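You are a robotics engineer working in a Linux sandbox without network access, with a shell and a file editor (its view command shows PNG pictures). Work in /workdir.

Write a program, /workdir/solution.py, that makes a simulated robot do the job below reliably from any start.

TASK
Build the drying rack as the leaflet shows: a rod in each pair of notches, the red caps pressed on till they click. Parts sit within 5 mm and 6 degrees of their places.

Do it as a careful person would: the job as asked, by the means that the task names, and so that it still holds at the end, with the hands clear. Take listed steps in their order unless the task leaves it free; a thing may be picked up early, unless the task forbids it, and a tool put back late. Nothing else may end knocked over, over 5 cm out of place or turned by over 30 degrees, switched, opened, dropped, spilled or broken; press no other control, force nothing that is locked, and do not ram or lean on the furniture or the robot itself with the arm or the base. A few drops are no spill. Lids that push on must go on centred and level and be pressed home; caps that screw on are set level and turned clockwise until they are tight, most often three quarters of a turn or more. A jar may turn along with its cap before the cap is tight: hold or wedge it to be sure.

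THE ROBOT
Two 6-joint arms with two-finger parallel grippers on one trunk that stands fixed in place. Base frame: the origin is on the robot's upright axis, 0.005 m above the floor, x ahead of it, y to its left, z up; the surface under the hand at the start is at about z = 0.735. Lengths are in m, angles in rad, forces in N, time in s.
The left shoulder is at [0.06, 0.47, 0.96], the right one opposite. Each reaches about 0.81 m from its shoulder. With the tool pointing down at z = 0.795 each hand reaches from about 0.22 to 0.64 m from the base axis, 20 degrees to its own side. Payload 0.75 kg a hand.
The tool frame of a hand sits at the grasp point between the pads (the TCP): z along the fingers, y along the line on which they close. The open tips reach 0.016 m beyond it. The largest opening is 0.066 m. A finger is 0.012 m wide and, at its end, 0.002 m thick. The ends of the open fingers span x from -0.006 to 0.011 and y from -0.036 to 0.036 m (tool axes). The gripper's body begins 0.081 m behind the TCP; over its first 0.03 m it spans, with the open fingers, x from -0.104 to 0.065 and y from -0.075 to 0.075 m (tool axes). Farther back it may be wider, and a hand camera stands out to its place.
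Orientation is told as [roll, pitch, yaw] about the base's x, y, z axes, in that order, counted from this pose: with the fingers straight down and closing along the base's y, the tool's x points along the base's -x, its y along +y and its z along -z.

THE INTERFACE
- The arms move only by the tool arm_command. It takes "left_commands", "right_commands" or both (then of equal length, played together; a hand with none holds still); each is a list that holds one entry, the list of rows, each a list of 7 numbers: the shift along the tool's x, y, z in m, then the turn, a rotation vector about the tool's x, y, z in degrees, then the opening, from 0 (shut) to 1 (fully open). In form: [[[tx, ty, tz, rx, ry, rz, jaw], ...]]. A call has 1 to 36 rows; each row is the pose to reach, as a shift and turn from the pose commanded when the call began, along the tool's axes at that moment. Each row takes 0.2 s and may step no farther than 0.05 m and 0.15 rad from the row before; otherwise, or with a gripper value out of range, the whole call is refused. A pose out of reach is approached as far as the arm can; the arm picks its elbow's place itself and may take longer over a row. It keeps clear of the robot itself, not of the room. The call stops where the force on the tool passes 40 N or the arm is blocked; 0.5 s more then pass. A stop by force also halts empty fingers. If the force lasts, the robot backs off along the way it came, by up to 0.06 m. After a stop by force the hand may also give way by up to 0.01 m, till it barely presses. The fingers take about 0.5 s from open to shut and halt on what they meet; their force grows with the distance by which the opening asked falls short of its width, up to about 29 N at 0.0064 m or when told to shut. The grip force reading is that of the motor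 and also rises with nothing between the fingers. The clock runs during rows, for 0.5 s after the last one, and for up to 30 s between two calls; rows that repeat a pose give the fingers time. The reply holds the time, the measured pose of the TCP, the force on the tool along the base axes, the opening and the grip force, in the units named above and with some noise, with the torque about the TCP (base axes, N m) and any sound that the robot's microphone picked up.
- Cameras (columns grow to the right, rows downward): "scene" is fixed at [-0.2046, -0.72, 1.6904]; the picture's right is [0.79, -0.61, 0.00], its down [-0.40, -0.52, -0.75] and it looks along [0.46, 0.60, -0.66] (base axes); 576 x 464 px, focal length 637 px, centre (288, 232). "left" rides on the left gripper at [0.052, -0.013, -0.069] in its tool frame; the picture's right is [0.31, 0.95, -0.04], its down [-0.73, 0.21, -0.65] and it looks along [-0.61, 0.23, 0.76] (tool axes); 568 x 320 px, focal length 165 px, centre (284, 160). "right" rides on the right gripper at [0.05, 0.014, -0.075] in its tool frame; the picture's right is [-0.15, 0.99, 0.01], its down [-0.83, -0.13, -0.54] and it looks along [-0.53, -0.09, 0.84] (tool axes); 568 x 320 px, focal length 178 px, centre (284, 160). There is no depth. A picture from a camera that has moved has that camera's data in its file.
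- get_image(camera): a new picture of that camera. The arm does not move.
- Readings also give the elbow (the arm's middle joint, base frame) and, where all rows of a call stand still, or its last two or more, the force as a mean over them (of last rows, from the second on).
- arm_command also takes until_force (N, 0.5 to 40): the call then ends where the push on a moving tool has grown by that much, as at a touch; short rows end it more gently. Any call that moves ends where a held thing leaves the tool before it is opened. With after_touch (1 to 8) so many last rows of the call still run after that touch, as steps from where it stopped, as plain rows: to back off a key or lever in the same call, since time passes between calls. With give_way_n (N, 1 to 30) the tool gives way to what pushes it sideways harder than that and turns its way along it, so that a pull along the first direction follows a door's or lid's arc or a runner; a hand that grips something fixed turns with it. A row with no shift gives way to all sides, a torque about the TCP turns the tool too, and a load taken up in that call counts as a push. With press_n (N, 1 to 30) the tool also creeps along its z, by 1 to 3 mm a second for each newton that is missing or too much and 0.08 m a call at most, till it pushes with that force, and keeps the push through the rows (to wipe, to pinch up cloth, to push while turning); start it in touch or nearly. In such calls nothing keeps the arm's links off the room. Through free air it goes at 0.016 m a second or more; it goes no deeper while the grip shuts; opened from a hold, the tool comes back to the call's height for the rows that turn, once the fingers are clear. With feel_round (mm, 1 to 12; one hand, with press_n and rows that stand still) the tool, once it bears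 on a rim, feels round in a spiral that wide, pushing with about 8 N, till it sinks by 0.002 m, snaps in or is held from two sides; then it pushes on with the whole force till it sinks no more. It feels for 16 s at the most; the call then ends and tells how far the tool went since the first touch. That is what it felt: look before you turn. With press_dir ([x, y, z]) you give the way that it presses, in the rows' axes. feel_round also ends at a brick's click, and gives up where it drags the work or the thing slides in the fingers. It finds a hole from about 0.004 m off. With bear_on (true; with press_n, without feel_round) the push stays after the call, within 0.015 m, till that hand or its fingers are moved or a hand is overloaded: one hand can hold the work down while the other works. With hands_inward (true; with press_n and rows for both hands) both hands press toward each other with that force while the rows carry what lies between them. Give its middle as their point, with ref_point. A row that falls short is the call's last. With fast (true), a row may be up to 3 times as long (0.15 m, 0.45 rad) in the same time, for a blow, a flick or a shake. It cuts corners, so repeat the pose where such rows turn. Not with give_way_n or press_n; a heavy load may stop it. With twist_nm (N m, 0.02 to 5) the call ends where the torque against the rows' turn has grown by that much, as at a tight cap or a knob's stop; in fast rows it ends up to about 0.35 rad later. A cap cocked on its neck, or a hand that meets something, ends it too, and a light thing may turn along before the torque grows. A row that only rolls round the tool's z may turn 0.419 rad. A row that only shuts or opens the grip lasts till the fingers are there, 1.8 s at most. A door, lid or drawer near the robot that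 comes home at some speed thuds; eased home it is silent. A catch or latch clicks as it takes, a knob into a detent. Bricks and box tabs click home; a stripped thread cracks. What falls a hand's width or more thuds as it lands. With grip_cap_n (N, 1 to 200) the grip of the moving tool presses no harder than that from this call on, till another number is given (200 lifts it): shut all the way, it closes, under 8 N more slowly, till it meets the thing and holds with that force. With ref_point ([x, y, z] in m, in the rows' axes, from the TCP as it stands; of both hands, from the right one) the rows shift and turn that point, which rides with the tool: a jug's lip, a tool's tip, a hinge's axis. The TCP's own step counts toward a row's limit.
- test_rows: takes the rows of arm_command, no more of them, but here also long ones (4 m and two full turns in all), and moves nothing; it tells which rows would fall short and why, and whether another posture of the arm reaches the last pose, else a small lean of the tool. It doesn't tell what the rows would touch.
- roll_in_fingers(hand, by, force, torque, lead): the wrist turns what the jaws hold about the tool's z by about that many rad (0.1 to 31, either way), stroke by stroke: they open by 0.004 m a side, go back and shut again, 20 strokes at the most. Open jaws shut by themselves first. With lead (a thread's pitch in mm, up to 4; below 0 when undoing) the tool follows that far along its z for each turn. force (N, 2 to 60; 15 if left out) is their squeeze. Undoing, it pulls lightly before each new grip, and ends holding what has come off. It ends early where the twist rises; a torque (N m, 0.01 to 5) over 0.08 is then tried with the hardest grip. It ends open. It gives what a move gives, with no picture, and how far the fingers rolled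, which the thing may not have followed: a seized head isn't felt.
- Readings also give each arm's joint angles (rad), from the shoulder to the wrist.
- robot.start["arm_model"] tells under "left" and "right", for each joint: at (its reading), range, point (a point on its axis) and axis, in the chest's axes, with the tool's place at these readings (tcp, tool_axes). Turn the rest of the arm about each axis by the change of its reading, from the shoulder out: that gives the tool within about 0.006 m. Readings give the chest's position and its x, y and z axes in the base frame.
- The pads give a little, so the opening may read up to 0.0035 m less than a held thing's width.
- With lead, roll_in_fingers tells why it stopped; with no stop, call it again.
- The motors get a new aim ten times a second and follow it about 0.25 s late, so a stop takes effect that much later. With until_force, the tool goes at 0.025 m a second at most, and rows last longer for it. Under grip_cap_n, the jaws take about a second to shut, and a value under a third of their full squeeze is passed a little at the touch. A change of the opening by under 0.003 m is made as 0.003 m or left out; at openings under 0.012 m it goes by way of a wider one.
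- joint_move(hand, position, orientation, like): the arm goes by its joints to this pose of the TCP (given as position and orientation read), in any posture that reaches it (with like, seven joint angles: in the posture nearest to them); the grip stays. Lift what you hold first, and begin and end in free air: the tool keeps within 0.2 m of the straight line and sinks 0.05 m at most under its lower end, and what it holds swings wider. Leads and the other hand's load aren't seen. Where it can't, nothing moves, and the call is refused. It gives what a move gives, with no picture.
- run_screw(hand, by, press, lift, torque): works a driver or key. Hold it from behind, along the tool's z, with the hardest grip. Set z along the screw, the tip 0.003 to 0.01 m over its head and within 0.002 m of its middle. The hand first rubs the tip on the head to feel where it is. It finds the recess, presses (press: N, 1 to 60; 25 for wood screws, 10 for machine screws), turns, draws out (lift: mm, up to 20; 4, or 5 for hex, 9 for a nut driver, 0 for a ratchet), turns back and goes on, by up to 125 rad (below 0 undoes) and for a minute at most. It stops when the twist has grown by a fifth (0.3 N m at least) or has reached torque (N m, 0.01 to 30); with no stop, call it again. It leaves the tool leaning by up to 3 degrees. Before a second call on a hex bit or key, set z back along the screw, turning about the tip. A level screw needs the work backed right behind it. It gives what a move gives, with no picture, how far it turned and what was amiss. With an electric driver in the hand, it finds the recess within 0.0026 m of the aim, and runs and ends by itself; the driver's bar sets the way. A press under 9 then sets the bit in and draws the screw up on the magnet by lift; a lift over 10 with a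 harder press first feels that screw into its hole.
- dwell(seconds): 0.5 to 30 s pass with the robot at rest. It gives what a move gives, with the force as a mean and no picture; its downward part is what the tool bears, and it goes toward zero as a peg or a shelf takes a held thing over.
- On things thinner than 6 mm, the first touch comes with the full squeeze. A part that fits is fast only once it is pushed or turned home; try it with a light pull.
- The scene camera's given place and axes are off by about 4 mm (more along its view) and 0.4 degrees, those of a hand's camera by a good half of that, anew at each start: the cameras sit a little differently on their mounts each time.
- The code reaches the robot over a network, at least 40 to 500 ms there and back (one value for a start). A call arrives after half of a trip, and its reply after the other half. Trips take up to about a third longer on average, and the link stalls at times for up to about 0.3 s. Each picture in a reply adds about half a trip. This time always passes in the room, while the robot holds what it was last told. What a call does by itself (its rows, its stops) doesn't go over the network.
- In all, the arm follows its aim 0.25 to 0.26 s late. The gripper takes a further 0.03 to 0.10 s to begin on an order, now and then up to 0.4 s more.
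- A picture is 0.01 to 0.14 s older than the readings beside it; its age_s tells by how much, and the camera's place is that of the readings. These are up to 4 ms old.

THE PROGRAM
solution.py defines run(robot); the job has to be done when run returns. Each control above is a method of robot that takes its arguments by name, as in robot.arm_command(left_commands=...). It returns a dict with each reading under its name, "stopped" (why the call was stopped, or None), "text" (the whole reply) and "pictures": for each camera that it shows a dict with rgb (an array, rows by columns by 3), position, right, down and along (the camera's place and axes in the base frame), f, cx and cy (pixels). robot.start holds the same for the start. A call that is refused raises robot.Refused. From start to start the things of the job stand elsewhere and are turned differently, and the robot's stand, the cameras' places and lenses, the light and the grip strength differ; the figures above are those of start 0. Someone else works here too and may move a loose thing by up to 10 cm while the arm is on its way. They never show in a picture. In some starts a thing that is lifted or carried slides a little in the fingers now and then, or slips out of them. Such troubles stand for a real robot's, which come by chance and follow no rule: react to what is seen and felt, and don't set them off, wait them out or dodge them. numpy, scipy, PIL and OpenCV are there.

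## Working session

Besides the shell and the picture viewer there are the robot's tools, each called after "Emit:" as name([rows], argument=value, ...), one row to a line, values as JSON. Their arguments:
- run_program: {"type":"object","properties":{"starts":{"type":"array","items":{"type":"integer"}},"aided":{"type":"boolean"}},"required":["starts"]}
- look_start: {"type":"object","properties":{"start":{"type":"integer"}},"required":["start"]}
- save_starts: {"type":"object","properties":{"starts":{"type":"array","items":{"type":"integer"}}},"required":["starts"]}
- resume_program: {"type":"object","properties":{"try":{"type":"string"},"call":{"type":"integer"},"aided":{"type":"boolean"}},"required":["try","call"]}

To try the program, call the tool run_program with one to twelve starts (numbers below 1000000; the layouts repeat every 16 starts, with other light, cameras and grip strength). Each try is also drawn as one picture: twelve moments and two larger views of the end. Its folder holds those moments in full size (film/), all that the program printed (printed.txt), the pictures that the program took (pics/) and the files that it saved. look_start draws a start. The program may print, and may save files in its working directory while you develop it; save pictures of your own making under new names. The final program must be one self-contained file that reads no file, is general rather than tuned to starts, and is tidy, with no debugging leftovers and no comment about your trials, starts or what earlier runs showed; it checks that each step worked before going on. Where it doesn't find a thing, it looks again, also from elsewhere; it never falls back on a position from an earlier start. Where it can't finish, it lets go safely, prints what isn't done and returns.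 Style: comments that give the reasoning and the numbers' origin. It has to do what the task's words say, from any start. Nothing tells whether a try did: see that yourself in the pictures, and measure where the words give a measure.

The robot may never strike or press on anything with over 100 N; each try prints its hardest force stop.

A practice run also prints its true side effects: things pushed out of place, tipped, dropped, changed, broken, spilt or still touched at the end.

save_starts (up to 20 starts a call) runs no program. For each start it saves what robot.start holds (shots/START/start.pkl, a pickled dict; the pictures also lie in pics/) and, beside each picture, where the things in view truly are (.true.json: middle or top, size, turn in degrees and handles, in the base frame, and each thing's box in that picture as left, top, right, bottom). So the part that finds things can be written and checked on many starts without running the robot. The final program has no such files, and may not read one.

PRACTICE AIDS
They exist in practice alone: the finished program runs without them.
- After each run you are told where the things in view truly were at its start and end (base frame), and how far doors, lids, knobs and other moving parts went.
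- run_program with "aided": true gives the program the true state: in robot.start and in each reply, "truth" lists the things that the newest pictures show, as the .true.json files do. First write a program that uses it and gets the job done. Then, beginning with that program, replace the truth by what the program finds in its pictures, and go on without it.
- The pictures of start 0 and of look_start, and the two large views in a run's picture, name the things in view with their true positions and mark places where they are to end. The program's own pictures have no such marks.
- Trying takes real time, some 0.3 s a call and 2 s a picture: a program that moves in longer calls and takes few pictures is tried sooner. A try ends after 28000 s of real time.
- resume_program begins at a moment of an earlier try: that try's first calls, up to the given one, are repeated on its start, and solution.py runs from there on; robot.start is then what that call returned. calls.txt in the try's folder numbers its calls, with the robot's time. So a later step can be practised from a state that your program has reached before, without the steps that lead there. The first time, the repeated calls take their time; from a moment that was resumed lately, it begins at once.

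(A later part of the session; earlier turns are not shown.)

Emit:
run_program(starts=[176,177,178,179,180,181,182,183])

```text
start 176: the program ran to its end; ended at 1932 s after 1211 calls; force stops 0; side effects: rack rod is still touched; picture: runs/026_start176/film.png
truly, at the start (base frame, m): drying rack base middle [0.42, 0.141, 0.756], turned -74.0 degrees; wooden rack post middle [0.628, -0.138, 0.754], turned -168.0 degrees; wooden rack post middle [0.593, -0.145, 0.754], turned -168.0 degrees; wooden rack post middle [0.558, -0.152, 0.754], turned -168.0 degrees; wooden rack post middle [0.523, -0.159, 0.754], turned -168.0 degrees; teal notched rail middle [0.483, -0.165, 0.75], turned -168.0 degrees; teal notched rail middle [0.406, -0.186, 0.75], turned -169.0 degrees; wooden drying rod middle [0.306, 0.532, 0.753], turned 105.0 degrees; wooden drying rod middle [0.314, 0.503, 0.753], turned -75.0 degrees; wooden drying rod middle [0.321, 0.474, 0.753], turned -75.0 degrees; wooden drying rod middle [0.329, 0.445, 0.753], turned -75.0 degrees; yellow notched rail middle [0.37, -0.188, 0.75], turned -168.0 degrees; yellow notched rail middle [0.445, -0.172, 0.75], turned -168.0 degrees; wooden drying rod middle [0.337, 0.416, 0.753], turned -75.0 degrees; wooden drying rod middle [0.345, 0.387, 0.753], turned -75.0 degrees; wooden drying rod middle [0.352, 0.358, 0.753], turned -75.0 degrees
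truly, at the end (base frame, m): drying rack base middle [0.42, 0.141, 0.756], turned -74.0 degrees; wooden rack post middle [0.313, 0.232, 0.843], turned 57.0 degrees; wooden rack post middle [0.378, 0.006, 0.843], turned 85.0 degrees; wooden rack post middle [0.461, 0.275, 0.843], turned -178.0 degrees; wooden rack post middle [0.526, 0.049, 0.843], turned 68.0 degrees; teal notched rail middle [0.388, 0.253, 0.846], turned 106.0 degrees; teal notched rail middle [0.452, 0.028, 0.846], turned 106.0 degrees; wooden drying rod middle [0.469, 0.153, 0.854], turned 16.0 degrees; wooden drying rod middle [0.436, 0.146, 0.854], turned -164.0 degrees; wooden drying rod middle [0.404, 0.135, 0.854], turned -164.0 degrees; wooden drying rod middle [0.371, 0.127, 0.854], turned -164.0 degrees; yellow notched rail middle [0.453, 0.028, 0.921], turned 106.0 degrees; yellow notched rail middle [0.387, 0.254, 0.921], turned 106.0 degrees; wooden drying rod middle [0.469, 0.156, 0.929], turned -164.0 degrees; wooden drying rod middle [0.437, 0.146, 0.929], turned -164.0 degrees; wooden drying rod middle [0.405, 0.135, 0.929], turned -164.0 degrees
Setback: the left arm stopped: out of reach
Setback: the left arm stopped: out of reach
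Setback: the left arm stopped: out of reach
Setback: the left arm stopped: out of reach
Setback: the left arm stopped: out of reach
Setback: the left arm stopped: out of reach
Setback: the left arm stopped: out of reach
Setback: the left arm stopped: out of reach
Setback: the left arm stopped: out of reach
Setback: the left arm stopped: out of reach
Setback: the left arm stopped: out of reach
Setback: the left arm stopped: out of reach
Setback: the left arm stopped: out of reach
Setback: the left arm stopped: out of reach
Setback: the left arm stopped: out of reach
Setback: the left arm stopped: out of reach
Setback: the left arm stopped: out of reach
Not done: 1 of the 8 rods.

start 177: the program ran to its end; ended at 1693 s after 1263 calls; force stops 0; side effects: none; picture: runs/026_start177/film.png
truly, at the start (base frame, m): drying rack base middle [0.519, 0.031, 0.761], turned -104.0 degrees; wooden rack post middle [0.581, -0.275, 0.759], turned -176.0 degrees; wooden rack post middle [0.544, -0.278, 0.759], turned -176.0 degrees; wooden rack post middle [0.507, -0.281, 0.759], turned -176.0 degrees; wooden rack post middle [0.468, -0.268, 0.759], turned 4.0 degrees; teal notched rail middle [0.389, -0.277, 0.755], turned -174.0 degrees; teal notched rail middle [0.348, -0.29, 0.755], turned -178.0 degrees; wooden drying rod middle [0.418, 0.445, 0.758], turned 95.0 degrees; wooden drying rod middle [0.421, 0.414, 0.758], turned -85.0 degrees; wooden drying rod middle [0.423, 0.383, 0.758], turned -85.0 degrees; wooden drying rod middle [0.426, 0.351, 0.758], turned -85.0 degrees; yellow notched rail middle [0.428, -0.284, 0.755], turned 4.0 degrees; yellow notched rail middle [0.301, -0.306, 0.755], turned 3.0 degrees; wooden drying rod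 middle [0.428, 0.32, 0.758], turned -85.0 degrees; wooden drying rod middle [0.431, 0.289, 0.758], turned -85.0 degrees; wooden drying rod middle [0.433, 0.257, 0.758], turned -85.0 degrees
truly, at the end (base frame, m): drying rack base middle [0.519, 0.031, 0.761], turned -104.0 degrees; wooden rack post middle [0.412, -0.069, 0.852], turned 94.0 degrees; wooden rack post middle [0.471, 0.169, 0.852], turned 33.0 degrees; wooden rack post middle [0.568, -0.108, 0.852], turned -23.0 degrees; wooden rack post middle [0.627, 0.13, 0.852], turned 122.0 degrees; teal notched rail middle [0.49, -0.089, 0.855], turned 76.0 degrees; teal notched rail middle [0.55, 0.149, 0.855], turned -104.0 degrees; wooden drying rod middle [0.571, 0.017, 0.864], turned 166.0 degrees; wooden drying rod middle [0.538, 0.027, 0.864], turned -14.0 degrees; wooden drying rod middle [0.502, 0.033, 0.864], turned 166.0 degrees; wooden drying rod middle [0.468, 0.042, 0.864], turned 166.0 degrees; yellow notched rail middle [0.489, -0.088, 0.933], turned -104.0 degrees; yellow notched rail middle [0.549, 0.149, 0.933], turned -104.0 degrees; wooden drying rod middle [0.571, 0.017, 0.942], turned 166.0 degrees; wooden drying rod middle [0.537, 0.026, 0.942], turned -14.0 degrees; wooden drying rod middle [0.502, 0.035, 0.942], turned -14.0 degrees
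The rack is built, and all caps have clicked.

start 178: the program ran to its end; ended at 2008 s after 1345 calls; force stops 0; side effects: none; picture: runs/026_start178/film.png
truly, at the start (base frame, m): drying rack base middle [0.399, 0.166, 0.763], turned -66.0 degrees; wooden rack post middle [0.596, -0.067, 0.761], turned -164.0 degrees; wooden rack post middle [0.562, -0.077, 0.761], turned -164.0 degrees; wooden rack post middle [0.527, -0.086, 0.761], turned -164.0 degrees; wooden rack post middle [0.493, -0.096, 0.761], turned -164.0 degrees; teal notched rail middle [0.416, -0.114, 0.757], turned 16.0 degrees; teal notched rail middle [0.342, -0.135, 0.757], turned 16.0 degrees; wooden drying rod middle [0.28, 0.594, 0.76], turned -79.0 degrees; wooden drying rod middle [0.285, 0.565, 0.76], turned -79.0 degrees; wooden drying rod middle [0.291, 0.535, 0.76], turned -79.0 degrees; wooden drying rod middle [0.297, 0.505, 0.76], turned -79.0 degrees; yellow notched rail middle [0.379, -0.125, 0.757], turned 16.0 degrees; yellow notched rail middle [0.453, -0.104, 0.757], turned 16.0 degrees; wooden drying rod middle [0.303, 0.476, 0.76], turned -79.0 degrees; wooden drying rod middle [0.309, 0.446, 0.76], turned -79.0 degrees; wooden drying rod middle [0.315, 0.417, 0.76], turned -79.0 degrees
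truly, at the end (base frame, m): drying rack base middle [0.399, 0.166, 0.763], turned -66.0 degrees; wooden rack post middle [0.281, 0.242, 0.85], turned 47.0 degrees; wooden rack post middle [0.376, 0.027, 0.85], turned 86.0 degrees; wooden rack post middle [0.422, 0.305, 0.85], turned 56.0 degrees; wooden rack post middle [0.517, 0.089, 0.85], turned 68.0 degrees; teal notched rail middle [0.352, 0.273, 0.853], turned -66.0 degrees; teal notched rail middle [0.446, 0.058, 0.853], turned -66.0 degrees; wooden drying rod middle [0.383, 0.159, 0.937], turned -156.0 degrees; wooden drying rod middle [0.445, 0.187, 0.937], turned -156.0 degrees; wooden drying rod middle [0.383, 0.159, 0.862], turned -156.0 degrees; wooden drying rod middle [0.414, 0.173, 0.862], turned -156.0 degrees; yellow notched rail middle [0.446, 0.059, 0.928], turned -66.0 degrees; yellow notched rail middle [0.352, 0.273, 0.928], turned -67.0 degrees; wooden drying rod middle [0.445, 0.187, 0.862], turned -156.0 degrees; wooden drying rod middle [0.353, 0.145, 0.862], turned -156.0 degrees; wooden drying rod middle [0.413, 0.175, 0.937], turned -156.0 degrees
The rack is built, and all caps have clicked.

start 179: the program ran to its end; ended at 1672 s after 1172 calls; force stops 0; side effects: none; picture: runs/026_start179/film.png
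truly, at the start (base frame, m): drying rack base middle [0.481, -0.098, 0.772], turned -97.0 degrees; wooden rack post middle [0.631, -0.426, 0.769], turned 174.0 degrees; wooden rack post middle [0.591, -0.422, 0.769], turned 174.0 degrees; wooden rack post middle [0.551, -0.417, 0.769], turned 174.0 degrees; wooden rack post middle [0.511, -0.413, 0.769], turned 174.0 degrees; teal notched rail middle [0.467, -0.405, 0.765], turned 174.0 degrees; teal notched rail middle [0.424, -0.4, 0.765], turned -6.0 degrees; wooden drying rod middle [0.536, 0.343, 0.768], turned 86.0 degrees; wooden drying rod middle [0.534, 0.309, 0.768], turned -94.0 degrees; wooden drying rod middle [0.532, 0.275, 0.768], turned -94.0 degrees; wooden drying rod middle [0.529, 0.241, 0.768], turned -94.0 degrees; yellow notched rail middle [0.337, -0.403, 0.765], turned 178.0 degrees; yellow notched rail middle [0.38, -0.404, 0.765], turned -4.0 degrees; wooden drying rod middle [0.527, 0.208, 0.768], turned -94.0 degrees; wooden drying rod middle [0.525, 0.174, 0.768], turned -94.0 degrees; wooden drying rod middle [0.522, 0.14, 0.768], turned -94.0 degrees
truly, at the end (base frame, m): drying rack base middle [0.481, -0.098, 0.772], turned -97.0 degrees; wooden rack post middle [0.379, -0.218, 0.87], turned 114.0 degrees; wooden rack post middle [0.411, 0.044, 0.87], turned 84.0 degrees; wooden rack post middle [0.552, -0.24, 0.87], turned -35.0 degrees; wooden rack post middle [0.584, 0.023, 0.87], turned 8.0 degrees; teal notched rail middle [0.466, -0.229, 0.873], turned -97.0 degrees; teal notched rail middle [0.498, 0.034, 0.873], turned -97.0 degrees; wooden drying rod middle [0.539, -0.105, 0.882], turned -7.0 degrees; wooden drying rod middle [0.501, -0.101, 0.882], turned 173.0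 degrees; wooden drying rod middle [0.463, -0.095, 0.882], turned 173.0 degrees; wooden drying rod middle [0.425, -0.091, 0.882], turned 173.0 degrees; yellow notched rail middle [0.498, 0.034, 0.958], turned -97.0 degrees; yellow notched rail middle [0.466, -0.229, 0.958], turned -97.0 degrees; wooden drying rod middle [0.539, -0.105, 0.967], turned 173.0 degrees; wooden drying rod middle [0.501, -0.099, 0.967], turned 173.0 degrees; wooden drying rod middle [0.463, -0.095, 0.967], turned -7.0 degrees
Setback: the cap isn't where it was seen
Setback: a cap had to be searched for
The rack is built, and all caps have clicked.

start 180: the program ran to its end; ended at 2290 s after 1381 calls; force stops 0; side effects: none; picture: runs/026_start180/film.png
truly, at the start (base frame, m): drying rack base middle [0.518, -0.002, 0.76], turned -105.0 degrees; wooden rack post middle [0.607, -0.307, 0.758], turned 171.0 degrees; wooden rack post middle [0.57, -0.301, 0.758], turned 171.0 degrees; wooden rack post middle [0.533, -0.296, 0.758], turned 171.0 degrees; wooden rack post middle [0.496, -0.29, 0.758], turned 171.0 degrees; teal notched rail middle [0.415, -0.274, 0.754], turned 171.0 degrees; teal notched rail middle [0.336, -0.262, 0.754], turned -9.0 degrees; wooden drying rod middle [0.615, 0.435, 0.757], turned 78.0 degrees; wooden drying rod middle [0.608, 0.404, 0.757], turned -102.0 degrees; wooden drying rod middle [0.601, 0.374, 0.757], turned -102.0 degrees; wooden drying rod middle [0.595, 0.343, 0.757], turned -102.0 degrees; yellow notched rail middle [0.455, -0.28, 0.754], turned 171.0 degrees; yellow notched rail middle [0.375, -0.268, 0.754], turned 174.0 degrees; wooden drying rod middle [0.588, 0.312, 0.757], turned -102.0 degrees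; wooden drying rod middle [0.581, 0.281, 0.757], turned -102.0 degrees; wooden drying rod middle [0.574, 0.251, 0.757], turned -102.0 degrees
truly, at the end (base frame, m): drying rack base middle [0.518, -0.002, 0.76], turned -105.0 degrees; wooden rack post middle [0.41, -0.1, 0.851], turned -26.0 degrees; wooden rack post middle [0.471, 0.137, 0.851], turned 64.0 degrees; wooden rack post middle [0.566, -0.141, 0.851], turned 84.0 degrees; teal notched rail middle [0.488, -0.121, 0.854], turned -105.0 degrees; teal notched rail middle [0.549, 0.117, 0.854], turned 75.0 degrees; wooden drying rod middle [0.536, -0.006, 0.941], turned -15.0 degrees; wooden drying rod middle [0.501, 0.001, 0.863], turned 166.0 degrees; wooden drying rod middle [0.536, -0.009, 0.863], turned 165.0 degrees; wooden drying rod middle [0.57, -0.017, 0.863], turned 166.0 degrees; yellow notched rail middle [0.488, -0.12, 0.932], turned 75.0 degrees; yellow notched rail middle [0.55, 0.116, 0.932], turned -105.0 degrees; wooden drying rod middle [0.57, -0.015, 0.941], turned 166.0 degrees; wooden drying rod middle [0.467, 0.01, 0.863], turned 165.0 degrees; wooden drying rod middle [0.501, 0.002, 0.941], turned -15.0 degrees; wooden drying rod middle [0.467, 0.012, 0.941], turned -15.0 degrees
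Setback: the cap doesn't go in
The rack is built, and all caps have clicked.

start 181: the program ran to its end; ended at 1867 s after 1249 calls; force stops 0; side effects: none; picture: runs/026_start181/film.png
truly, at the start (base frame, m): drying rack base middle [0.567, -0.063, 0.768], turned -94.0 degrees; wooden rack post middle [0.619, -0.406, 0.766], turned 163.0 degrees; wooden rack post middle [0.575, -0.397, 0.765], turned 172.0 degrees; wooden rack post middle [0.537, -0.392, 0.765], turned 172.0 degrees; wooden rack post middle [0.499, -0.387, 0.765], turned 172.0 degrees; teal notched rail middle [0.335, -0.362, 0.761], turned 172.0 degrees; teal notched rail middle [0.376, -0.367, 0.761], turned 172.0 degrees; wooden drying rod middle [0.551, 0.377, 0.764], turned 83.0 degrees; wooden drying rod middle [0.547, 0.345, 0.764], turned -97.0 degrees; wooden drying rod middle [0.543, 0.314, 0.764], turned -97.0 degrees; wooden drying rod middle [0.539, 0.282, 0.764], turned -97.0 degrees; yellow notched rail middle [0.457, -0.378, 0.761], turned 172.0 degrees; yellow notched rail middle [0.417, -0.373, 0.761], turned -11.0 degrees; wooden drying rod middle [0.535, 0.25, 0.764], turned -97.0 degrees; wooden drying rod middle [0.531, 0.218, 0.764], turned -97.0 degrees; wooden drying rod middle [0.527, 0.186, 0.764], turned -97.0 degrees
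truly, at the end (base frame, m): drying rack base middle [0.567, -0.063, 0.768], turned -94.0 degrees; wooden rack post middle [0.477, -0.183, 0.861], turned 99.0 degrees; wooden rack post middle [0.493, 0.067, 0.861], turned 8.0 degrees; wooden rack post middle [0.658, 0.056, 0.861], turned 143.0 degrees; teal notched rail middle [0.576, 0.062, 0.864], turned 86.0 degrees; teal notched rail middle [0.559, -0.189, 0.864], turned 86.0 degrees; wooden drying rod middle [0.622, -0.068, 0.873], turned 176.0 degrees; wooden drying rod middle [0.586, -0.065, 0.873], turned 176.0 degrees; wooden drying rod middle [0.55, -0.062, 0.873], turned 176.0 degrees; wooden drying rod middle [0.513, -0.061, 0.873], turned 176.0 degrees; yellow notched rail middle [0.56, -0.189, 0.945], turned 86.0 degrees; yellow notched rail middle [0.576, 0.062, 0.945], turned 86.0 degrees; wooden drying rod middle [0.622, -0.069, 0.954], turned -4.0 degrees; wooden drying rod middle [0.585, -0.065, 0.954], turned 176.0 degrees; wooden drying rod middle [0.55, -0.06, 0.954], turned -4.0 degrees; wooden drying rod middle [0.514, -0.059, 0.954], turned -4.0 degrees
The rack is built, and all caps have clicked.

start 182: the program ran to its end; ended at 2034 s after 1437 calls; force stops 0; side effects: none; picture: runs/026_start182/film.png
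truly, at the start (base frame, m): drying rack base middle [0.505, -0.047, 0.769], turned -105.0 degrees; wooden rack post middle [0.567, -0.392, 0.766], turned 166.0 degrees; wooden rack post middle [0.533, -0.383, 0.766], turned 166.0 degrees; wooden rack post middle [0.498, -0.374, 0.766], turned 166.0 degrees; wooden rack post middle [0.464, -0.365, 0.766], turned 166.0 degrees; teal notched rail middle [0.426, -0.352, 0.762], turned 166.0 degrees; teal notched rail middle [0.356, -0.333, 0.762], turned 166.0 degrees; wooden drying rod middle [0.576, 0.363, 0.765], turned 82.0 degrees; wooden drying rod middle [0.572, 0.333, 0.765], turned -98.0 degrees; wooden drying rod middle [0.567, 0.303, 0.765], turned -98.0 degrees; wooden drying rod middle [0.563, 0.273, 0.765], turned -98.0 degrees; yellow notched rail middle [0.314, -0.324, 0.762], turned 169.0 degrees; yellow notched rail middle [0.388, -0.343, 0.762], turned 166.0 degrees; wooden drying rod middle [0.558, 0.244, 0.765], turned -98.0 degrees; wooden drying rod middle [0.554, 0.214, 0.765], turned -98.0 degrees; wooden drying rod middle [0.55, 0.184, 0.765], turned -98.0 degrees
truly, at the end (base frame, m): drying rack base middle [0.505, -0.047, 0.769], turned -105.0 degrees; wooden rack post middle [0.401, -0.141, 0.855], turned 94.0 degrees; wooden rack post middle [0.461, 0.086, 0.855], turned 60.0 degrees; wooden rack post middle [0.61, 0.047, 0.855], turned 52.0 degrees; teal notched rail middle [0.535, 0.067, 0.858], turned 75.0 degrees; teal notched rail middle [0.476, -0.161, 0.858], turned 75.0 degrees; wooden drying rod middle [0.554, -0.061, 0.867], turned -15.0 degrees; wooden drying rod middle [0.521, -0.052, 0.867], turned 165.0 degrees; wooden drying rod middle [0.489, -0.043, 0.867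], turned 165.0 degrees; wooden drying rod middle [0.456, -0.034, 0.867], turned 165.0 degrees; yellow notched rail middle [0.535, 0.067, 0.933], turned 75.0 degrees; yellow notched rail middle [0.475, -0.16, 0.933], turned -105.0 degrees; wooden drying rod middle [0.554, -0.06, 0.942], turned 165.0 degrees; wooden drying rod middle [0.522, -0.051, 0.942], turned 165.0 degrees; wooden drying rod middle [0.489, -0.043, 0.942], turned -15.0 degrees; wooden drying rod middle [0.457, -0.034, 0.942], turned -15.0 degrees
Setback: the right arm stopped: stopped in row 6 (right hand): the held thing left the tool; the commanded pose is now the measured one
Setback: a teal rail had to be searched for
Setback: the cap doesn't go in
The rack is built, and all caps have clicked.

start 183: the program ran to its end; ended at 1889 s after 1220 calls; force stops 0; side effects: none; picture: runs/026_start183/film.png
truly, at the start (base frame, m): drying rack base middle [0.478, -0.004, 0.755], turned -70.0 degrees; wooden rack post middle [0.698, -0.284, 0.752], turned 2.0 degrees; wooden rack post middle [0.662, -0.285, 0.752], turned 2.0 degrees; wooden rack post middle [0.626, -0.286, 0.752], turned 2.0 degrees; wooden rack post middle [0.589, -0.287, 0.752], turned 2.0 degrees; teal notched rail middle [0.432, -0.289, 0.748], turned -179.0 degrees; teal notched rail middle [0.472, -0.287, 0.748], turned -178.0 degrees; wooden drying rod middle [0.393, 0.407, 0.751], turned 102.0 degrees; wooden drying rod middle [0.4, 0.377, 0.751], turned -78.0 degrees; wooden drying rod middle [0.407, 0.347, 0.751], turned -78.0 degrees; wooden drying rod middle [0.413, 0.317, 0.751], turned -78.0 degrees; yellow notched rail middle [0.55, -0.294, 0.748], turned 179.0 degrees; yellow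 notched rail middle [0.511, -0.286, 0.748], turned -178.0 degrees; wooden drying rod middle [0.42, 0.287, 0.751], turned -78.0 degrees; wooden drying rod middle [0.426, 0.257, 0.751], turned -78.0 degrees; wooden drying rod middle [0.433, 0.228, 0.751], turned -78.0 degrees
truly, at the end (base frame, m): drying rack base middle [0.478, -0.004, 0.755], turned -70.0 degrees; wooden rack post middle [0.363, 0.08, 0.843], turned 60.0 degrees; wooden rack post middle [0.446, -0.144, 0.843], turned 106.0 degrees; wooden rack post middle [0.509, 0.135, 0.843], turned 80.0 degrees; wooden rack post middle [0.593, -0.089, 0.843], turned 61.0 degrees; teal notched rail middle [0.519, -0.116, 0.846], turned 111.0 degrees; teal notched rail middle [0.436, 0.107, 0.846], turned 111.0 degrees; wooden drying rod middle [0.526, 0.014, 0.854], turned -160.0 degrees; wooden drying rod middle [0.494, 0.0, 0.854], turned 20.0 degrees; wooden drying rod middle [0.462, -0.01, 0.854], turned 20.0 degrees; wooden drying rod middle [0.429, -0.021, 0.854], turned 20.0 degrees; yellow notched rail middle [0.436, 0.107, 0.922], turned 110.0 degrees; yellow notched rail middle [0.519, -0.116, 0.922], turned -69.0 degrees; wooden drying rod middle [0.526, 0.014, 0.931], turned -160.0 degrees; wooden drying rod middle [0.493, 0.002, 0.931], turned -159.0 degrees; wooden drying rod middle [0.462, -0.012, 0.931], turned -159.0 degrees
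Setback: the right arm stopped: stopped in row 3 (right hand): the held thing left the tool; the commanded pose is now the measured one
The rack is built, and all caps have clicked.
```

```bash
cd /workdir && md5sum solution.py && tail -90 runs/026_start176/calls.txt | tr '\n' ';' ; ls runs/026_start176/pics | grep png | sort -n | tail -40 | tr '\n' ' '; ls src; grep -n "out of reach" solution.py
```

```text
657ea4af72007fbed6efa4c8c7c355ab  solution.py
1098 1792.9 s arm_command;1099 1793.8 s arm_command;1100 1794.8 s arm_command;1101 1795.8 s arm_command;1102 1796.1 s get_image;1103 1796.7 s get_image;1104 1798.1 s arm_command;1105 1799.2 s arm_command;1106 1800.6 s arm_command;1107 1802.3 s arm_command;1108 1802.6 s get_image;1109 1803.2 s get_image;1110 1803.7 s get_image;1111 1812.2 s arm_command;1112 1817.0 s arm_command;1113 1817.3 s get_image;1114 1818.9 s arm_command;1115 1819.2 s get_image;1116 1820.6 s arm_command;1117 1822.1 s arm_command;1118 1823.1 s arm_command;1119 1824.1 s arm_command;1120 1825.3 s arm_command;1121 1826.7 s arm_command;1122 1828.3 s arm_command;1123 1835.7 s arm_command;1124 1836.0 s get_image;1125 1836.7 s get_image;1126 1841.6 s arm_command;1127 1841.9 s get_image;1128 1843.6 s arm_command;1129 1844.6 s arm_command;1130 1845.6 s arm_command;1131 1846.5 s arm_command;1132 1847.7 s arm_command;1133 1848.0 s get_image;1134 1848.5 s get_image;1135 1851.0 s arm_command;1136 1851.2 s get_image;1137 1852.5 s arm_command;1138 1853.5 s arm_command;1139 1854.5 s arm_command;1140 1855.5 s arm_command;1141 1856.5 s arm_command;1142 1857.4 s arm_command;1143 1858.5 s arm_command;1144 1859.4 s arm_command;1145 1859.8 s get_image;1146 1860.3 s get_image;1147 1861.7 s arm_command;1148 1862.8 s arm_command;1149 1864.3 s arm_command;1150 1865.8 s arm_command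;1151 1866.2 s get_image;1152 1866.8 s get_image;1153 1867.3 s get_image;1154 1873.0 s arm_command;1155 1874.7 s arm_command;1156 1881.5 s arm_command;1157 1881.8 s get_image;1158 1883.2 s arm_command;1159 1884.6 s arm_command;1160 1884.8 s get_image;1161 1886.0 s arm_command;1162 1887.5 s arm_command;1163 1888.5 s arm_command;1164 1889.7 s arm_command;1165 1891.1 s arm_command;1166 1892.7 s arm_command;1167 1900.9 s arm_command;1168 1902.0 s joint_move;1169 1903.3 s arm_command;1170 1904.4 s joint_move;1171 1905.8 s arm_command;1172 1906.8 s joint_move;1173 1908.2 s arm_command;1174 1909.3 s joint_move;1175 1910.8 s arm_command;1176 1912.4 s arm_command;1177 1914.2 s arm_command;1178 1915.9 s arm_command;1179 1917.8 s arm_command;1180 1919.6 s arm_command;1181 1921.3 s arm_command;1182 1923.1 s arm_command;1183 1925.0 s arm_command;1184 1926.7 s arm_command;1185 1928.5 s arm_command;1186 1930.2 s arm_command;1187 1931.9 s arm_command;1080_scene.png 1081_left.png 1083_right.png 1085_right.png 1088_left.png 1089_right.png 1092_right.png 1101_left.png 1102_right.png 1107_left.png 1108_right.png 1109_scene.png 1113_left.png 1116_left.png 1125_scene.png 1126_left.png 1128_right.png 1130_left.png 1131_right.png 1135_right.png 1145_left.png 1146_right.png 1151_left.png 1152_right.png 1153_scene.png 1156_left.png 1158_left.png 1167_scene.png 1168_left.png 1170_right.png 1176_left.png 1177_right.png 1179_right.png 1188_left.png 1189_right.png 1194_left.png 1195_right.png 1196_scene.png 1200_left.png 1203_left.png a_math.py
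b_arm.py
c_parts.py
d_belief.py
e_vision.py
f_motion.py
g_looking.py
h_seats.py
i_plan.py
j_hands.py
k_job.py
1075:        if self.reply["stopped"] or "out of reach" in self.reply["text"]:
1078:            raise Setback("the %s arm stopped: %s" % (hand, self.reply["stopped"] or "out of reach"))
```

View /workdir/runs/026_start176/film.png

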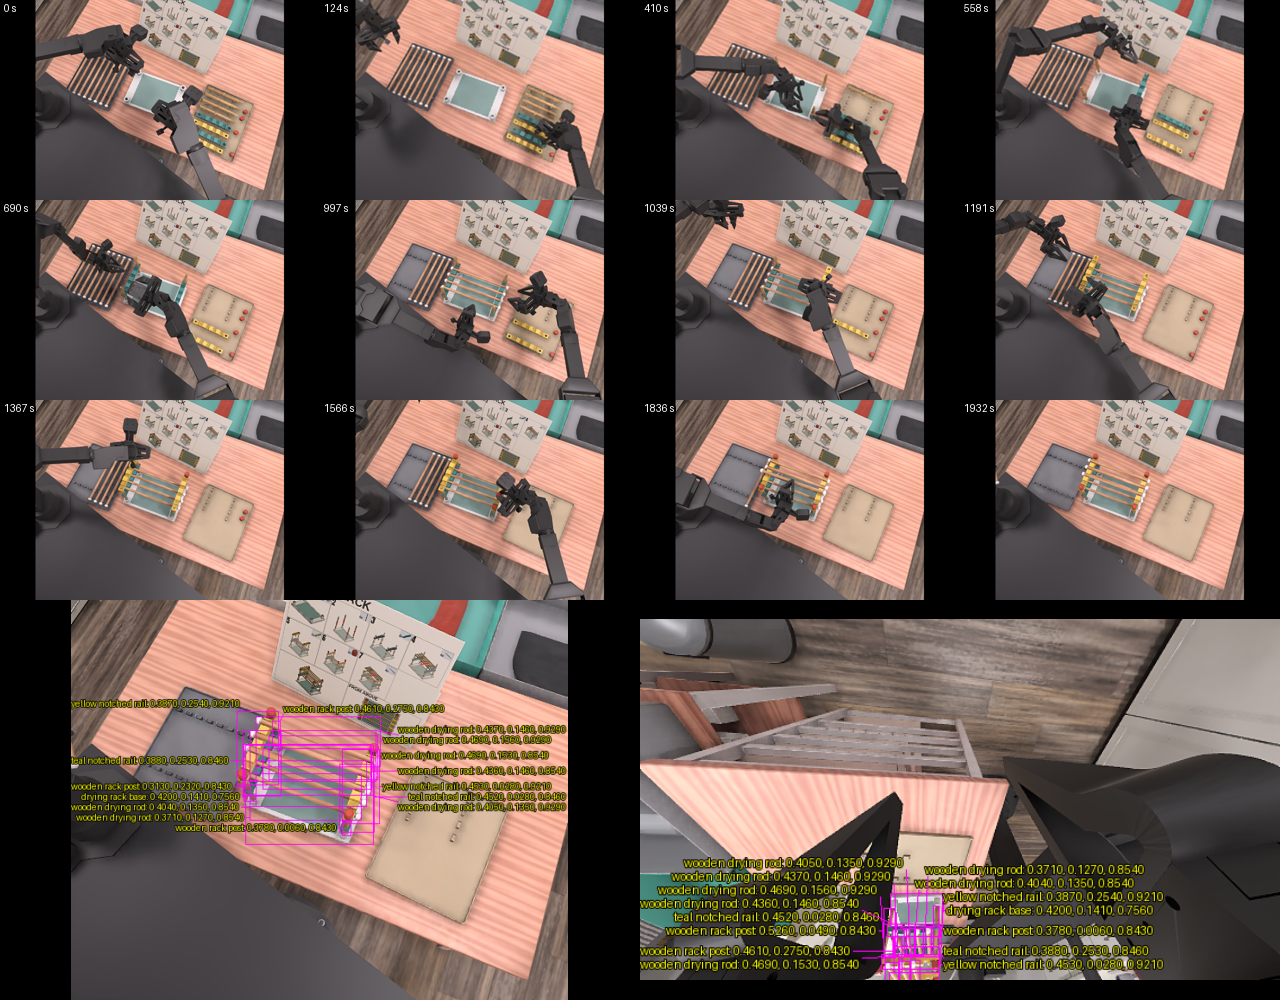

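```bash
cd /workdir && cat src/b_arm.py src/f_motion.py
```

```text
# ---------------------------------------------------------------- the arms' build

# Link lengths as in robot.start["arm_model"]. The joints are counted right-handed about z, y, y, z, y, z.
SHOULDER = {"left": np.array([0.06, 0.47, 0.96]), "right": np.array([0.06, -0.47, 0.96])}
UPPER_ARM, FOREARM, WRIST = np.array([0.06, 0, 0.3]), 0.3, 0.2
# The model's ranges less a little. The elbow stays bent by 0.25 rad and the wrist by 0.12 rad, always
# to the same side, so that the robot's own choice of posture is the one that is reckoned with here.
JOINT_LOW = np.array([-2.0, -1.7, 0.45, -3.03, 0.12, -3.03])
JOINT_HIGH = np.array([2.0, 1.215, 2.95, 3.03, 2.18, 3.03])
# Kept free when planning, for the corrections that the pictures ask for later.
JOINT_SPARE = np.array([0.05, 0.04, 0.12, 0.15, 0.13, 0.15])


def turns(axis, angles):
    """Rotation matrices about one axis, for an array of angles."""
    K = np.cross(np.eye(3), axis)
    angles = np.asarray(angles)[..., None, None]
    return np.eye(3) + np.sin(angles) * K + (1 - np.cos(angles)) * (K @ K)


def forward(hand, q):
    """Poses of the upper arm, the forearm and the tool."""
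    q = np.moveaxis(q, -1, 0)
    upper = turns(EZ, q[0]) @ turns(EY, q[1])
    fore = upper @ turns(EY, q[2]) @ turns(EZ, q[3])
    tool = fore @ turns(EY, q[4]) @ turns(EZ, q[5])
    elbow = SHOULDER[hand] + upper @ UPPER_ARM
    tcp = elbow + FOREARM * fore[..., 2] + WRIST * tool[..., 2]
    return pose(SHOULDER[hand], upper), pose(elbow, fore), pose(tcp, tool)


def inverse(hand, T):
    """Joint angles for tool poses. A pose that is too far away gives a straight elbow."""
    w = T[..., :3, 3] - WRIST * T[..., :3, 2] - SHOULDER[hand]
    a, crook = norm(UPPER_ARM), np.arctan2(UPPER_ARM[0], UPPER_ARM[2])
    bend = np.arccos(np.clip((norm(w) ** 2 - a * a - FOREARM ** 2) / (2 * a * FOREARM), -1, 1))
    pan = np.arctan2(w[..., 1], w[..., 0])
    lift = (np.arctan2(norm(w[..., :2]), w[..., 2]) - crook
            - np.arctan2(FOREARM * np.sin(bend), a + FOREARM * np.cos(bend)))
    M = turns(EY, -lift - bend - crook) @ turns(EZ, -pan) @ T[..., :3, :3]
    return np.stack([pan, lift, bend + crook, np.arctan2(M[..., 1, 2], M[..., 0, 2]),
                     np.arccos(np.clip(M[..., 2, 2], -1, 1)), np.arctan2(M[..., 2, 1], -M[..., 2, 0])], -1)


def in_range(q, spare=1.0):
    return np.all((q > JOINT_LOW + spare * JOINT_SPARE) & (q < JOINT_HIGH - spare * JOINT_SPARE), -1)


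def strain(q):
    """Grows from 0 to about 1 for each joint that nears the end of its range."""
    room = np.minimum(q - JOINT_LOW, JOINT_HIGH - q) / JOINT_SPARE
    return np.exp((1 - room.clip(1)) / 1.5).sum(-1)


def jacobian(hand, q):
    """Shift and turn of the tool for a turn of each joint, 6 by 6."""
    upper, fore, tool = (T[:3].T for T in forward(hand, q))
    axes = np.array([EZ, upper[1], upper[1], fore[2], fore[1], tool[2]])
    points = np.array([upper[3], upper[3], fore[3], fore[3], tool[3] - WRIST * tool[2], tool[3]])
    return np.c_[np.cross(axes, tool[3] - points), axes].T


def solid(corners):
    """A convex body as 18 planes (outward normal, offset), repeated where it has fewer."""
    return np.resize(np.unique(ConvexHull(corners).equations.round(6) + 0.0, axis=0), (18, 4))


def box(low, high):
    return solid(list(itertools.product(*zip(low, high))))


def placed(solids, T, scale=1.0, grow=0.0):
    normals = solids[..., :3] @ T[:3, :3].T
    return np.concatenate([normals, (scale * solids[..., 3] - normals @ T[:3, 3] - grow)[..., None]], -1)


def outside(solids, points):
    """How far, at the least, each point is from the nearest of the solids."""
    return (np.tensordot(points, solids[..., :3], (-1, -1)) + solids[..., 3]).max(-1).min(-1)


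def hidden(solids, eye, points):
    """Which of the points lie behind or in one of the solids, seen from the eye."""
    a = solids @ np.r_[eye, 1]
    b = (points @ solids[..., :3].reshape(-1, 3).T).reshape(len(points), *a.shape) + solids[..., 3]
    i, j = np.nonzero(~((a > 0) & (b > 0)).any(-1))
    a, b = a[j], b[i, j]
    t = a / np.where(a == b, 1, a - b)
    through = np.where(a > 0, t, 0).max(-1) < np.where(b > 0, t, 1).min(-1)
    return np.bincount(i[through], minlength=len(points)) > 0


class Limb:
    """A convex piece of an arm, given by sections (z, x from, x to, y from, y to) in mm of its link's frame."""

    def __init__(self, link, sections, finger=0):
        self.link, self.finger = link, finger
        sections = np.array(sections) * MM
        skin = []
        for a, b in zip(sections, sections[1:]):
            for z, x0, x1, y0, y1 in np.linspace(a, b, int(abs(a[0] - b[0]) / 0.03) + 2):
                xs, ys = (np.linspace(u, v, int(abs(u - v) / 0.04) + 2) for u, v in ((x0, x1), (y0, y1)))
                skin += [(x, y * (finger or 1), z) for x in xs for y in ys if x in (x0, x1) or y in (y0, y1)]
        self.skin = np.unique(skin, axis=0)
        self.solid = solid(self.skin)
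        self.middle = self.skin.mean(0)
        self.radius = norm(self.skin - self.middle).max()

    def frame(self, links, opening):
        return links[self.link] @ pose(EY * self.finger * opening / 2) if self.finger else links[self.link]


FINGER = [(16, -5, 8, 0, 2.5), (0, -11, 13, 0, 8), (-25, -19, 20, 0, 17), (-55, -28, 28, 0, 24), (-78, -28, 28, 0, 24)]


def limbs(camera):
    """An arm's pieces: the sizes that the task tells, the rest measured in pictures. The camera comes last."""
    x, y, z = camera / MM
    return [Limb(0, [(40, -30, 45, -45, 45), (325, -30, 85, -45, 45)]),
            Limb(1, [(-25, -50, 50, -50, 50), (110, -45, 45, -45, 45)]),
            Limb(1, [(110, -25, 25, -25, 25), (220, -28, 28, -48, 48), (322, -25, 25, -48, 48)]),
            Limb(2, FINGER, 1), Limb(2, FINGER, -1),
            Limb(2, [(-76, -28, 22, -75, 75), (-112, -28, 22, -75, 75)]),
            Limb(2, [(-112, -36, 30, -38, 38), (-160, -36, 36, -48, 48), (-220, -30, 30, -48, 48)]),
            Limb(2, [(-90, -100, -28, -24, 24), (-115, -113, -28, -24, 24), (-140, -108, -28, -24, 24)]),
            Limb(2, [(z + 12, 30, x + 15, y - 15, y + 15), (z - 22, 20, x + 15, y - 15, y + 15)])]


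# The plate that the arms stand on, which may overhang the table, and the mast between them.
TRUNK = np.array([box((-0.3, -0.63, 0.78), (0.19, 0.63, 0.835)), box((-0.15, -0.05, 0.8), (0.05, 0.05, 1.4))])


# ---------------------------------------------------------------- moving

class Setback(Exception):
    """A step didn't work out. The job takes stock and tries again."""


class Room:
    """What one arm has to keep clear of, as things stand."""

    FAR = 0.04  # gaps wider than this aren't told apart

    def __init__(self, belief, hand, but=(), other_arm=True):
        self.belief, self.hand = belief, hand
        self.load = [belief.balls(thing, thing.local) for thing in belief.on(hand) if thing not in but]
        balls = [belief.balls(thing) for thing in belief.known() if thing.parent != hand and thing not in but]
        if other_arm:
            balls += [belief.arm_balls(OTHER[hand], q) for q in (None, *belief.bound_for[OTHER[hand]])]
        self.balls = np.concatenate([np.zeros((0, 4)), *balls])
        self.solids = TRUNK
        if belief.base.parent:
            self.solids = np.concatenate([TRUNK, belief.solids([belief.base])[:1], belief.leaflet])

    def gaps(self, q, opening=None):
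        """The least gap to anything, for each of some postures."""
        if len(q) > 300:  # in batches, to spare the memory
            return np.concatenate([self.gaps(half, opening) for half in np.array_split(q, 2)])
        links = [shifted(T, self.belief[self.hand, "stand"]) for T in forward(self.hand, np.atleast_2d(q))]
        opening = self.belief.opening[self.hand] if opening is None else opening
        gaps = np.full(len(links[0]), self.FAR)
        for limb in self.belief.limbs[self.hand]:
            T = limb.frame(links, opening)
            margin = 0 if limb.finger else 0.004 if limb.link == 2 else 0.012
            i, j = np.nonzero(norm(apply(T, [limb.middle]) - self.balls[:, :3]) < limb.radius + self.FAR)
            local = np.einsum("ni,nij->nj", self.balls[j, :3] - T[i, :3, 3], T[i, :3, :3])
            np.minimum.at(gaps, i, outside(limb.solid[None], local) - self.balls[j, 3] - margin)
            skin = apply(T, limb.skin)
            floor = self.belief.table + (0 if limb.finger else TRAY_RIM)  # only fingers go below the trays' rims
            gaps = np.minimum(gaps, np.minimum(outside(self.solids, skin), skin[..., 2] - floor).min(1) - margin)
        for balls in self.load:
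            centres = apply(links[2], balls[:, :3])
            free = np.minimum(outside(self.solids, centres), centres[..., 2] - self.belief.table)
            if len(self.balls):
                distance, nearest = cKDTree(self.balls[:, :3]).query(centres)
                free = np.minimum(free, distance - self.balls[nearest, 3])
            gaps = np.minimum(gaps, (free - balls[:, 3]).min(1))
        return gaps

    def route(self, start, goal):
        """Postures to go through, straight in the joints, 25 mm clear of all but what is near at either end."""
        hand, ends = self.hand, np.array([start, goal])
        end_gaps, end_tools = self.gaps(ends), forward(hand, ends)[2]

        def clear(q):
            away = norm(forward(hand, q)[2][:, None, :3, 3] - end_tools[:, :3, 3])
            return self.gaps(q) > np.minimum((end_gaps - 0.3 * abs(end_gaps) - 0.002 + 0.1 * away).min(1), margin)

        def free(a, b):
            length = sweep(hand, a, b)
            return all(clear(np.linspace(a, b, int(length / spacing) + 3)).all() for spacing in (0.08, 0.012))

        # A tree of chance moves, mostly up and back along the fingers, grows from each end until the two meet.
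        trees = [[start]], [[goal]]
        for turn, margin in enumerate(np.linspace(0.025, 0.01, 300)):
            tree, other = trees[turn % 2], trees[1 - turn % 2]
            near = min(other, key=lambda way: norm(way[-1] - tree[-1][-1]) * DICE.uniform(1, 1.5))
            if free(tree[-1][-1], near[-1]):
                way, short = (tree[-1] + near[::-1])[::-1 if turn % 2 else 1], [0]
                while short[-1] < len(way) - 1:
                    short.append(next(i for i in range(len(way) - 1, 0, -1)
                                      if i == short[-1] + 1 or free(way[short[-1]], way[i])))
                return [way[i] for i in short]
            way = tree[DICE.integers(len(tree))]
            T = forward(hand, way[-1])[2]
            size, up, back = DICE.random((3, 24, 1))
            q = inverse(hand, shifted(T, 0.2 * size * (up * EZ - back * T[:3, 2] + 0.4 * DICE.normal(size=(24, 3)))))
            q += size * DICE.random((24, 1)) ** 2 * (near[-1] - q + 0.5 * DICE.normal(size=(24, 6)))
            q = q[in_range(q, 0.3) & in_workspace(forward(hand, q)[2]) & clear(q)]
            tree += itertools.islice((way + [via] for via in q[:4] if free(way[-1], via)), 1)
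        raise Setback("no free way for the %s arm" % hand)


def in_workspace(tools):
    """Over the table and the robot's own plate: what stands elsewhere in the room isn't known."""
    return (abs(tools[..., 1, 3]) < 0.75) & (tools[..., 0, 3] > 0.1)


def sweep(hand, a, b):
    """About how far the gripper, or the end of a part in it, travels between two postures."""
    tools = forward(hand, np.linspace(a, b, 5))[2]
    return norm(np.diff(apply(tools, [0.12 * EX, -0.12 * EX, -WRIST * EZ]), axis=0)).max(1).sum()


class Arms:
    """Sends the commands, and makes up for the joints' sag and friction from the readings."""

    FULL_OPENING = 0.066
    # For each joint, from commanded against read angles: how far it droops for a metre of lever, how far it
    # trails its command, by how much it wobbles while the arm moves, and its N m for each rad that it gives.
    DROOP = np.array([0, 2.0, 1.3, 3.0, 1.4, 0]) * DEG
    FRICTION = np.array([0.08, 0.8, 0.35, 0.18, 0.15, 0.1]) * DEG
    WOBBLE = np.array([0.06, 0.1, 0.15, 0.17, 0.17, 0.17]) * DEG
    STIFFNESS = np.array([1000, 250, 250, 70, 120, 10])

    def __init__(self, robot, belief):
        self.robot, self.belief = robot, belief
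        self.take_in(robot.start)
        self.aim = {hand: self.read_pose(hand) for hand in HANDS}
        self.jaws = dict(belief.opening)
        self.trim = {hand: np.zeros((2, 6)) for hand in HANDS}  # learnt on the spot: more droop, more friction
        self.astray = set(HANDS)  # hands whose commanded pose isn't known exactly
        self.clicks = 0

    def read_pose(self, hand):
        R = Rotation.from_euler("xyz", self.reply[hand + "_orientation"]).as_matrix()
        return pose(self.reply[hand + "_position"], R @ np.diag([-1.0, 1, -1]))

    def take_in(self, reply):
        self.reply = reply
        for hand in HANDS:
            self.belief.read(hand, inverse(hand, self.read_pose(hand)))
            self.belief.opening[hand] = reply[hand + "_opening"]

    def send(self, hand, poses, **options):
        """One call. Raises a Setback if it ended early."""
        steps = inv(self.aim[hand]) @ poses
        jaw = min(1, self.jaws[hand] / self.FULL_OPENING)
        rows = np.c_[steps[:, :3, 3], rotvec(steps[:, :3, :3]) / DEG, np.full(len(steps), jaw)].round(6)
        self.take_in(self.robot.arm_command(**{hand + "_commands": [rows.tolist()]}, **options))
        self.aim[hand] = poses[-1]
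        self.clicks += any(sound in self.reply["text"].partition("heard")[2] for sound in ("click", "snap"))
        if self.reply["stopped"] or "out of reach" in self.reply["text"]:
            self.aim[hand] = self.read_pose(hand)
            self.astray.add(hand)
            raise Setback("the %s arm stopped: %s" % (hand, self.reply["stopped"] or "out of reach"))

    def anchor(self, hand):
        """Rows count from the commanded pose, which isn't told. A joint move to where the hand is makes it known."""
        position, orientation = (list(self.reply[hand + key]) for key in ("_position", "_orientation"))
        aim = self.read_pose(hand)
        try:
            self.take_in(self.robot.joint_move(hand=hand, position=position, orientation=orientation,
                                               like=list(self.reply[hand + "_joint angles"])))
        except self.robot.Refused:
            return
        self.aim[hand] = aim
        self.astray.discard(hand)

    def play(self, hand, legs, speed=1.0):
        """Runs through legs of commanded postures, easing in and out of each, within the rows' limits."""
        poses = []
        for q in legs:
            tools = forward(hand, q)[2]
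            turn = norm(rotvec(tools[1:, :3, :3] @ tools[:-1, :3, :3].swapaxes(1, 2)))
            rows = np.max([norm(np.diff(tools[:, :3, 3], axis=0)) / 0.046, turn / 0.14,
                           abs(np.diff(q, axis=0)).max(1) / 0.2], axis=0) / speed
            clock = np.r_[0, np.cumsum(rows + 1e-9)]
            n = int(clock[-1] + min(clock[-1], 1) + 1)
            shares = np.where(np.arange(n) % max(n - 1, 1), 1, 0.5)
            ticks = np.cumsum(shares) / shares.sum() * clock[-1]
            poses += list(forward(hand, np.stack([np.interp(ticks, clock, joint) for joint in q.T], -1))[2])
        while poses:
            # A rotation vector is ambiguous from half a turn on.
            turn = norm(rotvec((inv(self.aim[hand]) @ poses[:36])[:, :3, :3]))
            n = np.argmax(np.r_[turn, 4] > 2.95)
            self.send(hand, np.array(poses[:n]))
            poses = poses[n:]

    def way(self, change):
        """Which way each joint has to be urged. One that is within its wobble of the goal is left to stick."""
        return np.sign(change) * np.minimum(1, (change / self.WOBBLE) ** 2)

    def command(self, hand, q, way, push=0.0):
        """The angles to ask for, so that the joints come to q and the tool bears straight down with push N."""
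        droop, friction = self.trim[hand]
        lead = (self.DROOP - push / self.STIFFNESS) * jacobian(hand, q)[2] + droop + (self.FRICTION + friction) * way
        return (q + lead).clip(JOINT_LOW, JOINT_HIGH)

    def travel(self, hand, T):
        """Goes through free air to a tool pose, to within a few mm."""
        belief = self.belief
        goal = belief.reading_for(hand, T)
        route = Room(belief, hand).route(belief.posture(hand), goal + belief.sag(hand, goal))
        if hand in self.astray:
            self.anchor(hand)
        self.trim[hand] *= 0.4
        commands = [inverse(hand, self.aim[hand])]
        commands += [self.command(hand, b - belief.sag(hand, b), self.way(b - a)) for a, b in zip(route, route[1:])]
        self.play(hand, [np.linspace(a, b, 60) for a, b in zip(commands, commands[1:])], 0.8 if belief.on(hand) else 1)

    def step(self, hand, T, push=None):
        """A short, straight move. In free air, that is with no push given, it learns from how it lands."""
        belief, here = self.belief, self.belief.where(hand)
        whole = gap(here, T)
        n = int(max(norm(whole[:3]) / 0.015, norm(whole[3:]) / 0.06)) + 1
        q = np.array([belief.reading[hand]] + [belief.reading_for(hand, advanced(here, whole * (i + 1) / n))
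                                               for i in range(n)])
        ways = self.way(np.diff(q, axis=0) * n)
        # A longer move first takes up the friction, or the joints would set off one after the other.
        rows = [(q[0], 0.8 * ways[0])] * (n > 1) + list(zip(q[1:], ways))
        poses = [self.aim[hand]]
        for angles, way in rows:
            stride = gap(poses[-1], forward(hand, self.command(hand, angles, way, push or 0))[2])
            parts = int(max(norm(stride[:3]) / 0.03, norm(stride[3:]) / 0.1)) + 1
            poses += [advanced(poses[-1], stride * (i + 1) / parts) for i in range(parts)]
        self.send(hand, np.array(poses[1:37]))
        if push is None:
            # Left to itself the arm lands within 4 mm, and its friction reads as less than 9 N against that way.
            short = T[:3, 3] - belief.where(hand)[:3, 3]
            if norm(short) > 4 * MM and unit(short) @ self.reply[hand + "_wrist_force"] < -9:
                raise Setback("something is in the way of the %s hand" % hand)
            miss = (q[-1] - belief.reading[hand]).clip(-DEG, DEG)
            lesson = 0.85 * miss - 0.5 * miss.clip(-2 * self.WOBBLE, 2 * self.WOBBLE)
            self.trim[hand] = (self.trim[hand] + [0.75 * lesson, 0.25 * lesson * ways[-1]]).clip(-1.5 * DEG, 1.5 * DEG)

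    def off(self, hand, T, points=((0, 0, 0),)):
        """How far some points of the tool's frame are from where the pose T has them. Height counts less."""
        return norm((apply(T, points) - apply(self.belief.where(hand), points)) * (1, 1, 0.35)).max()

    def settle(self, hand, T, within, points=((0, 0, 0),), tries=6):
        for _ in range(tries):
            if self.off(hand, T, points) > within:
                self.step(hand, T)

    def ease(self, hand):
        """Asks for no more than the pose that the arm has, so that it doesn't spring when it comes free."""
        self.step(hand, self.belief.where(hand), 0)

    def grip(self, hand, opening):
        if opening != self.jaws[hand]:
            self.jaws[hand] = opening
            self.send(hand, self.aim[hand][None])
```

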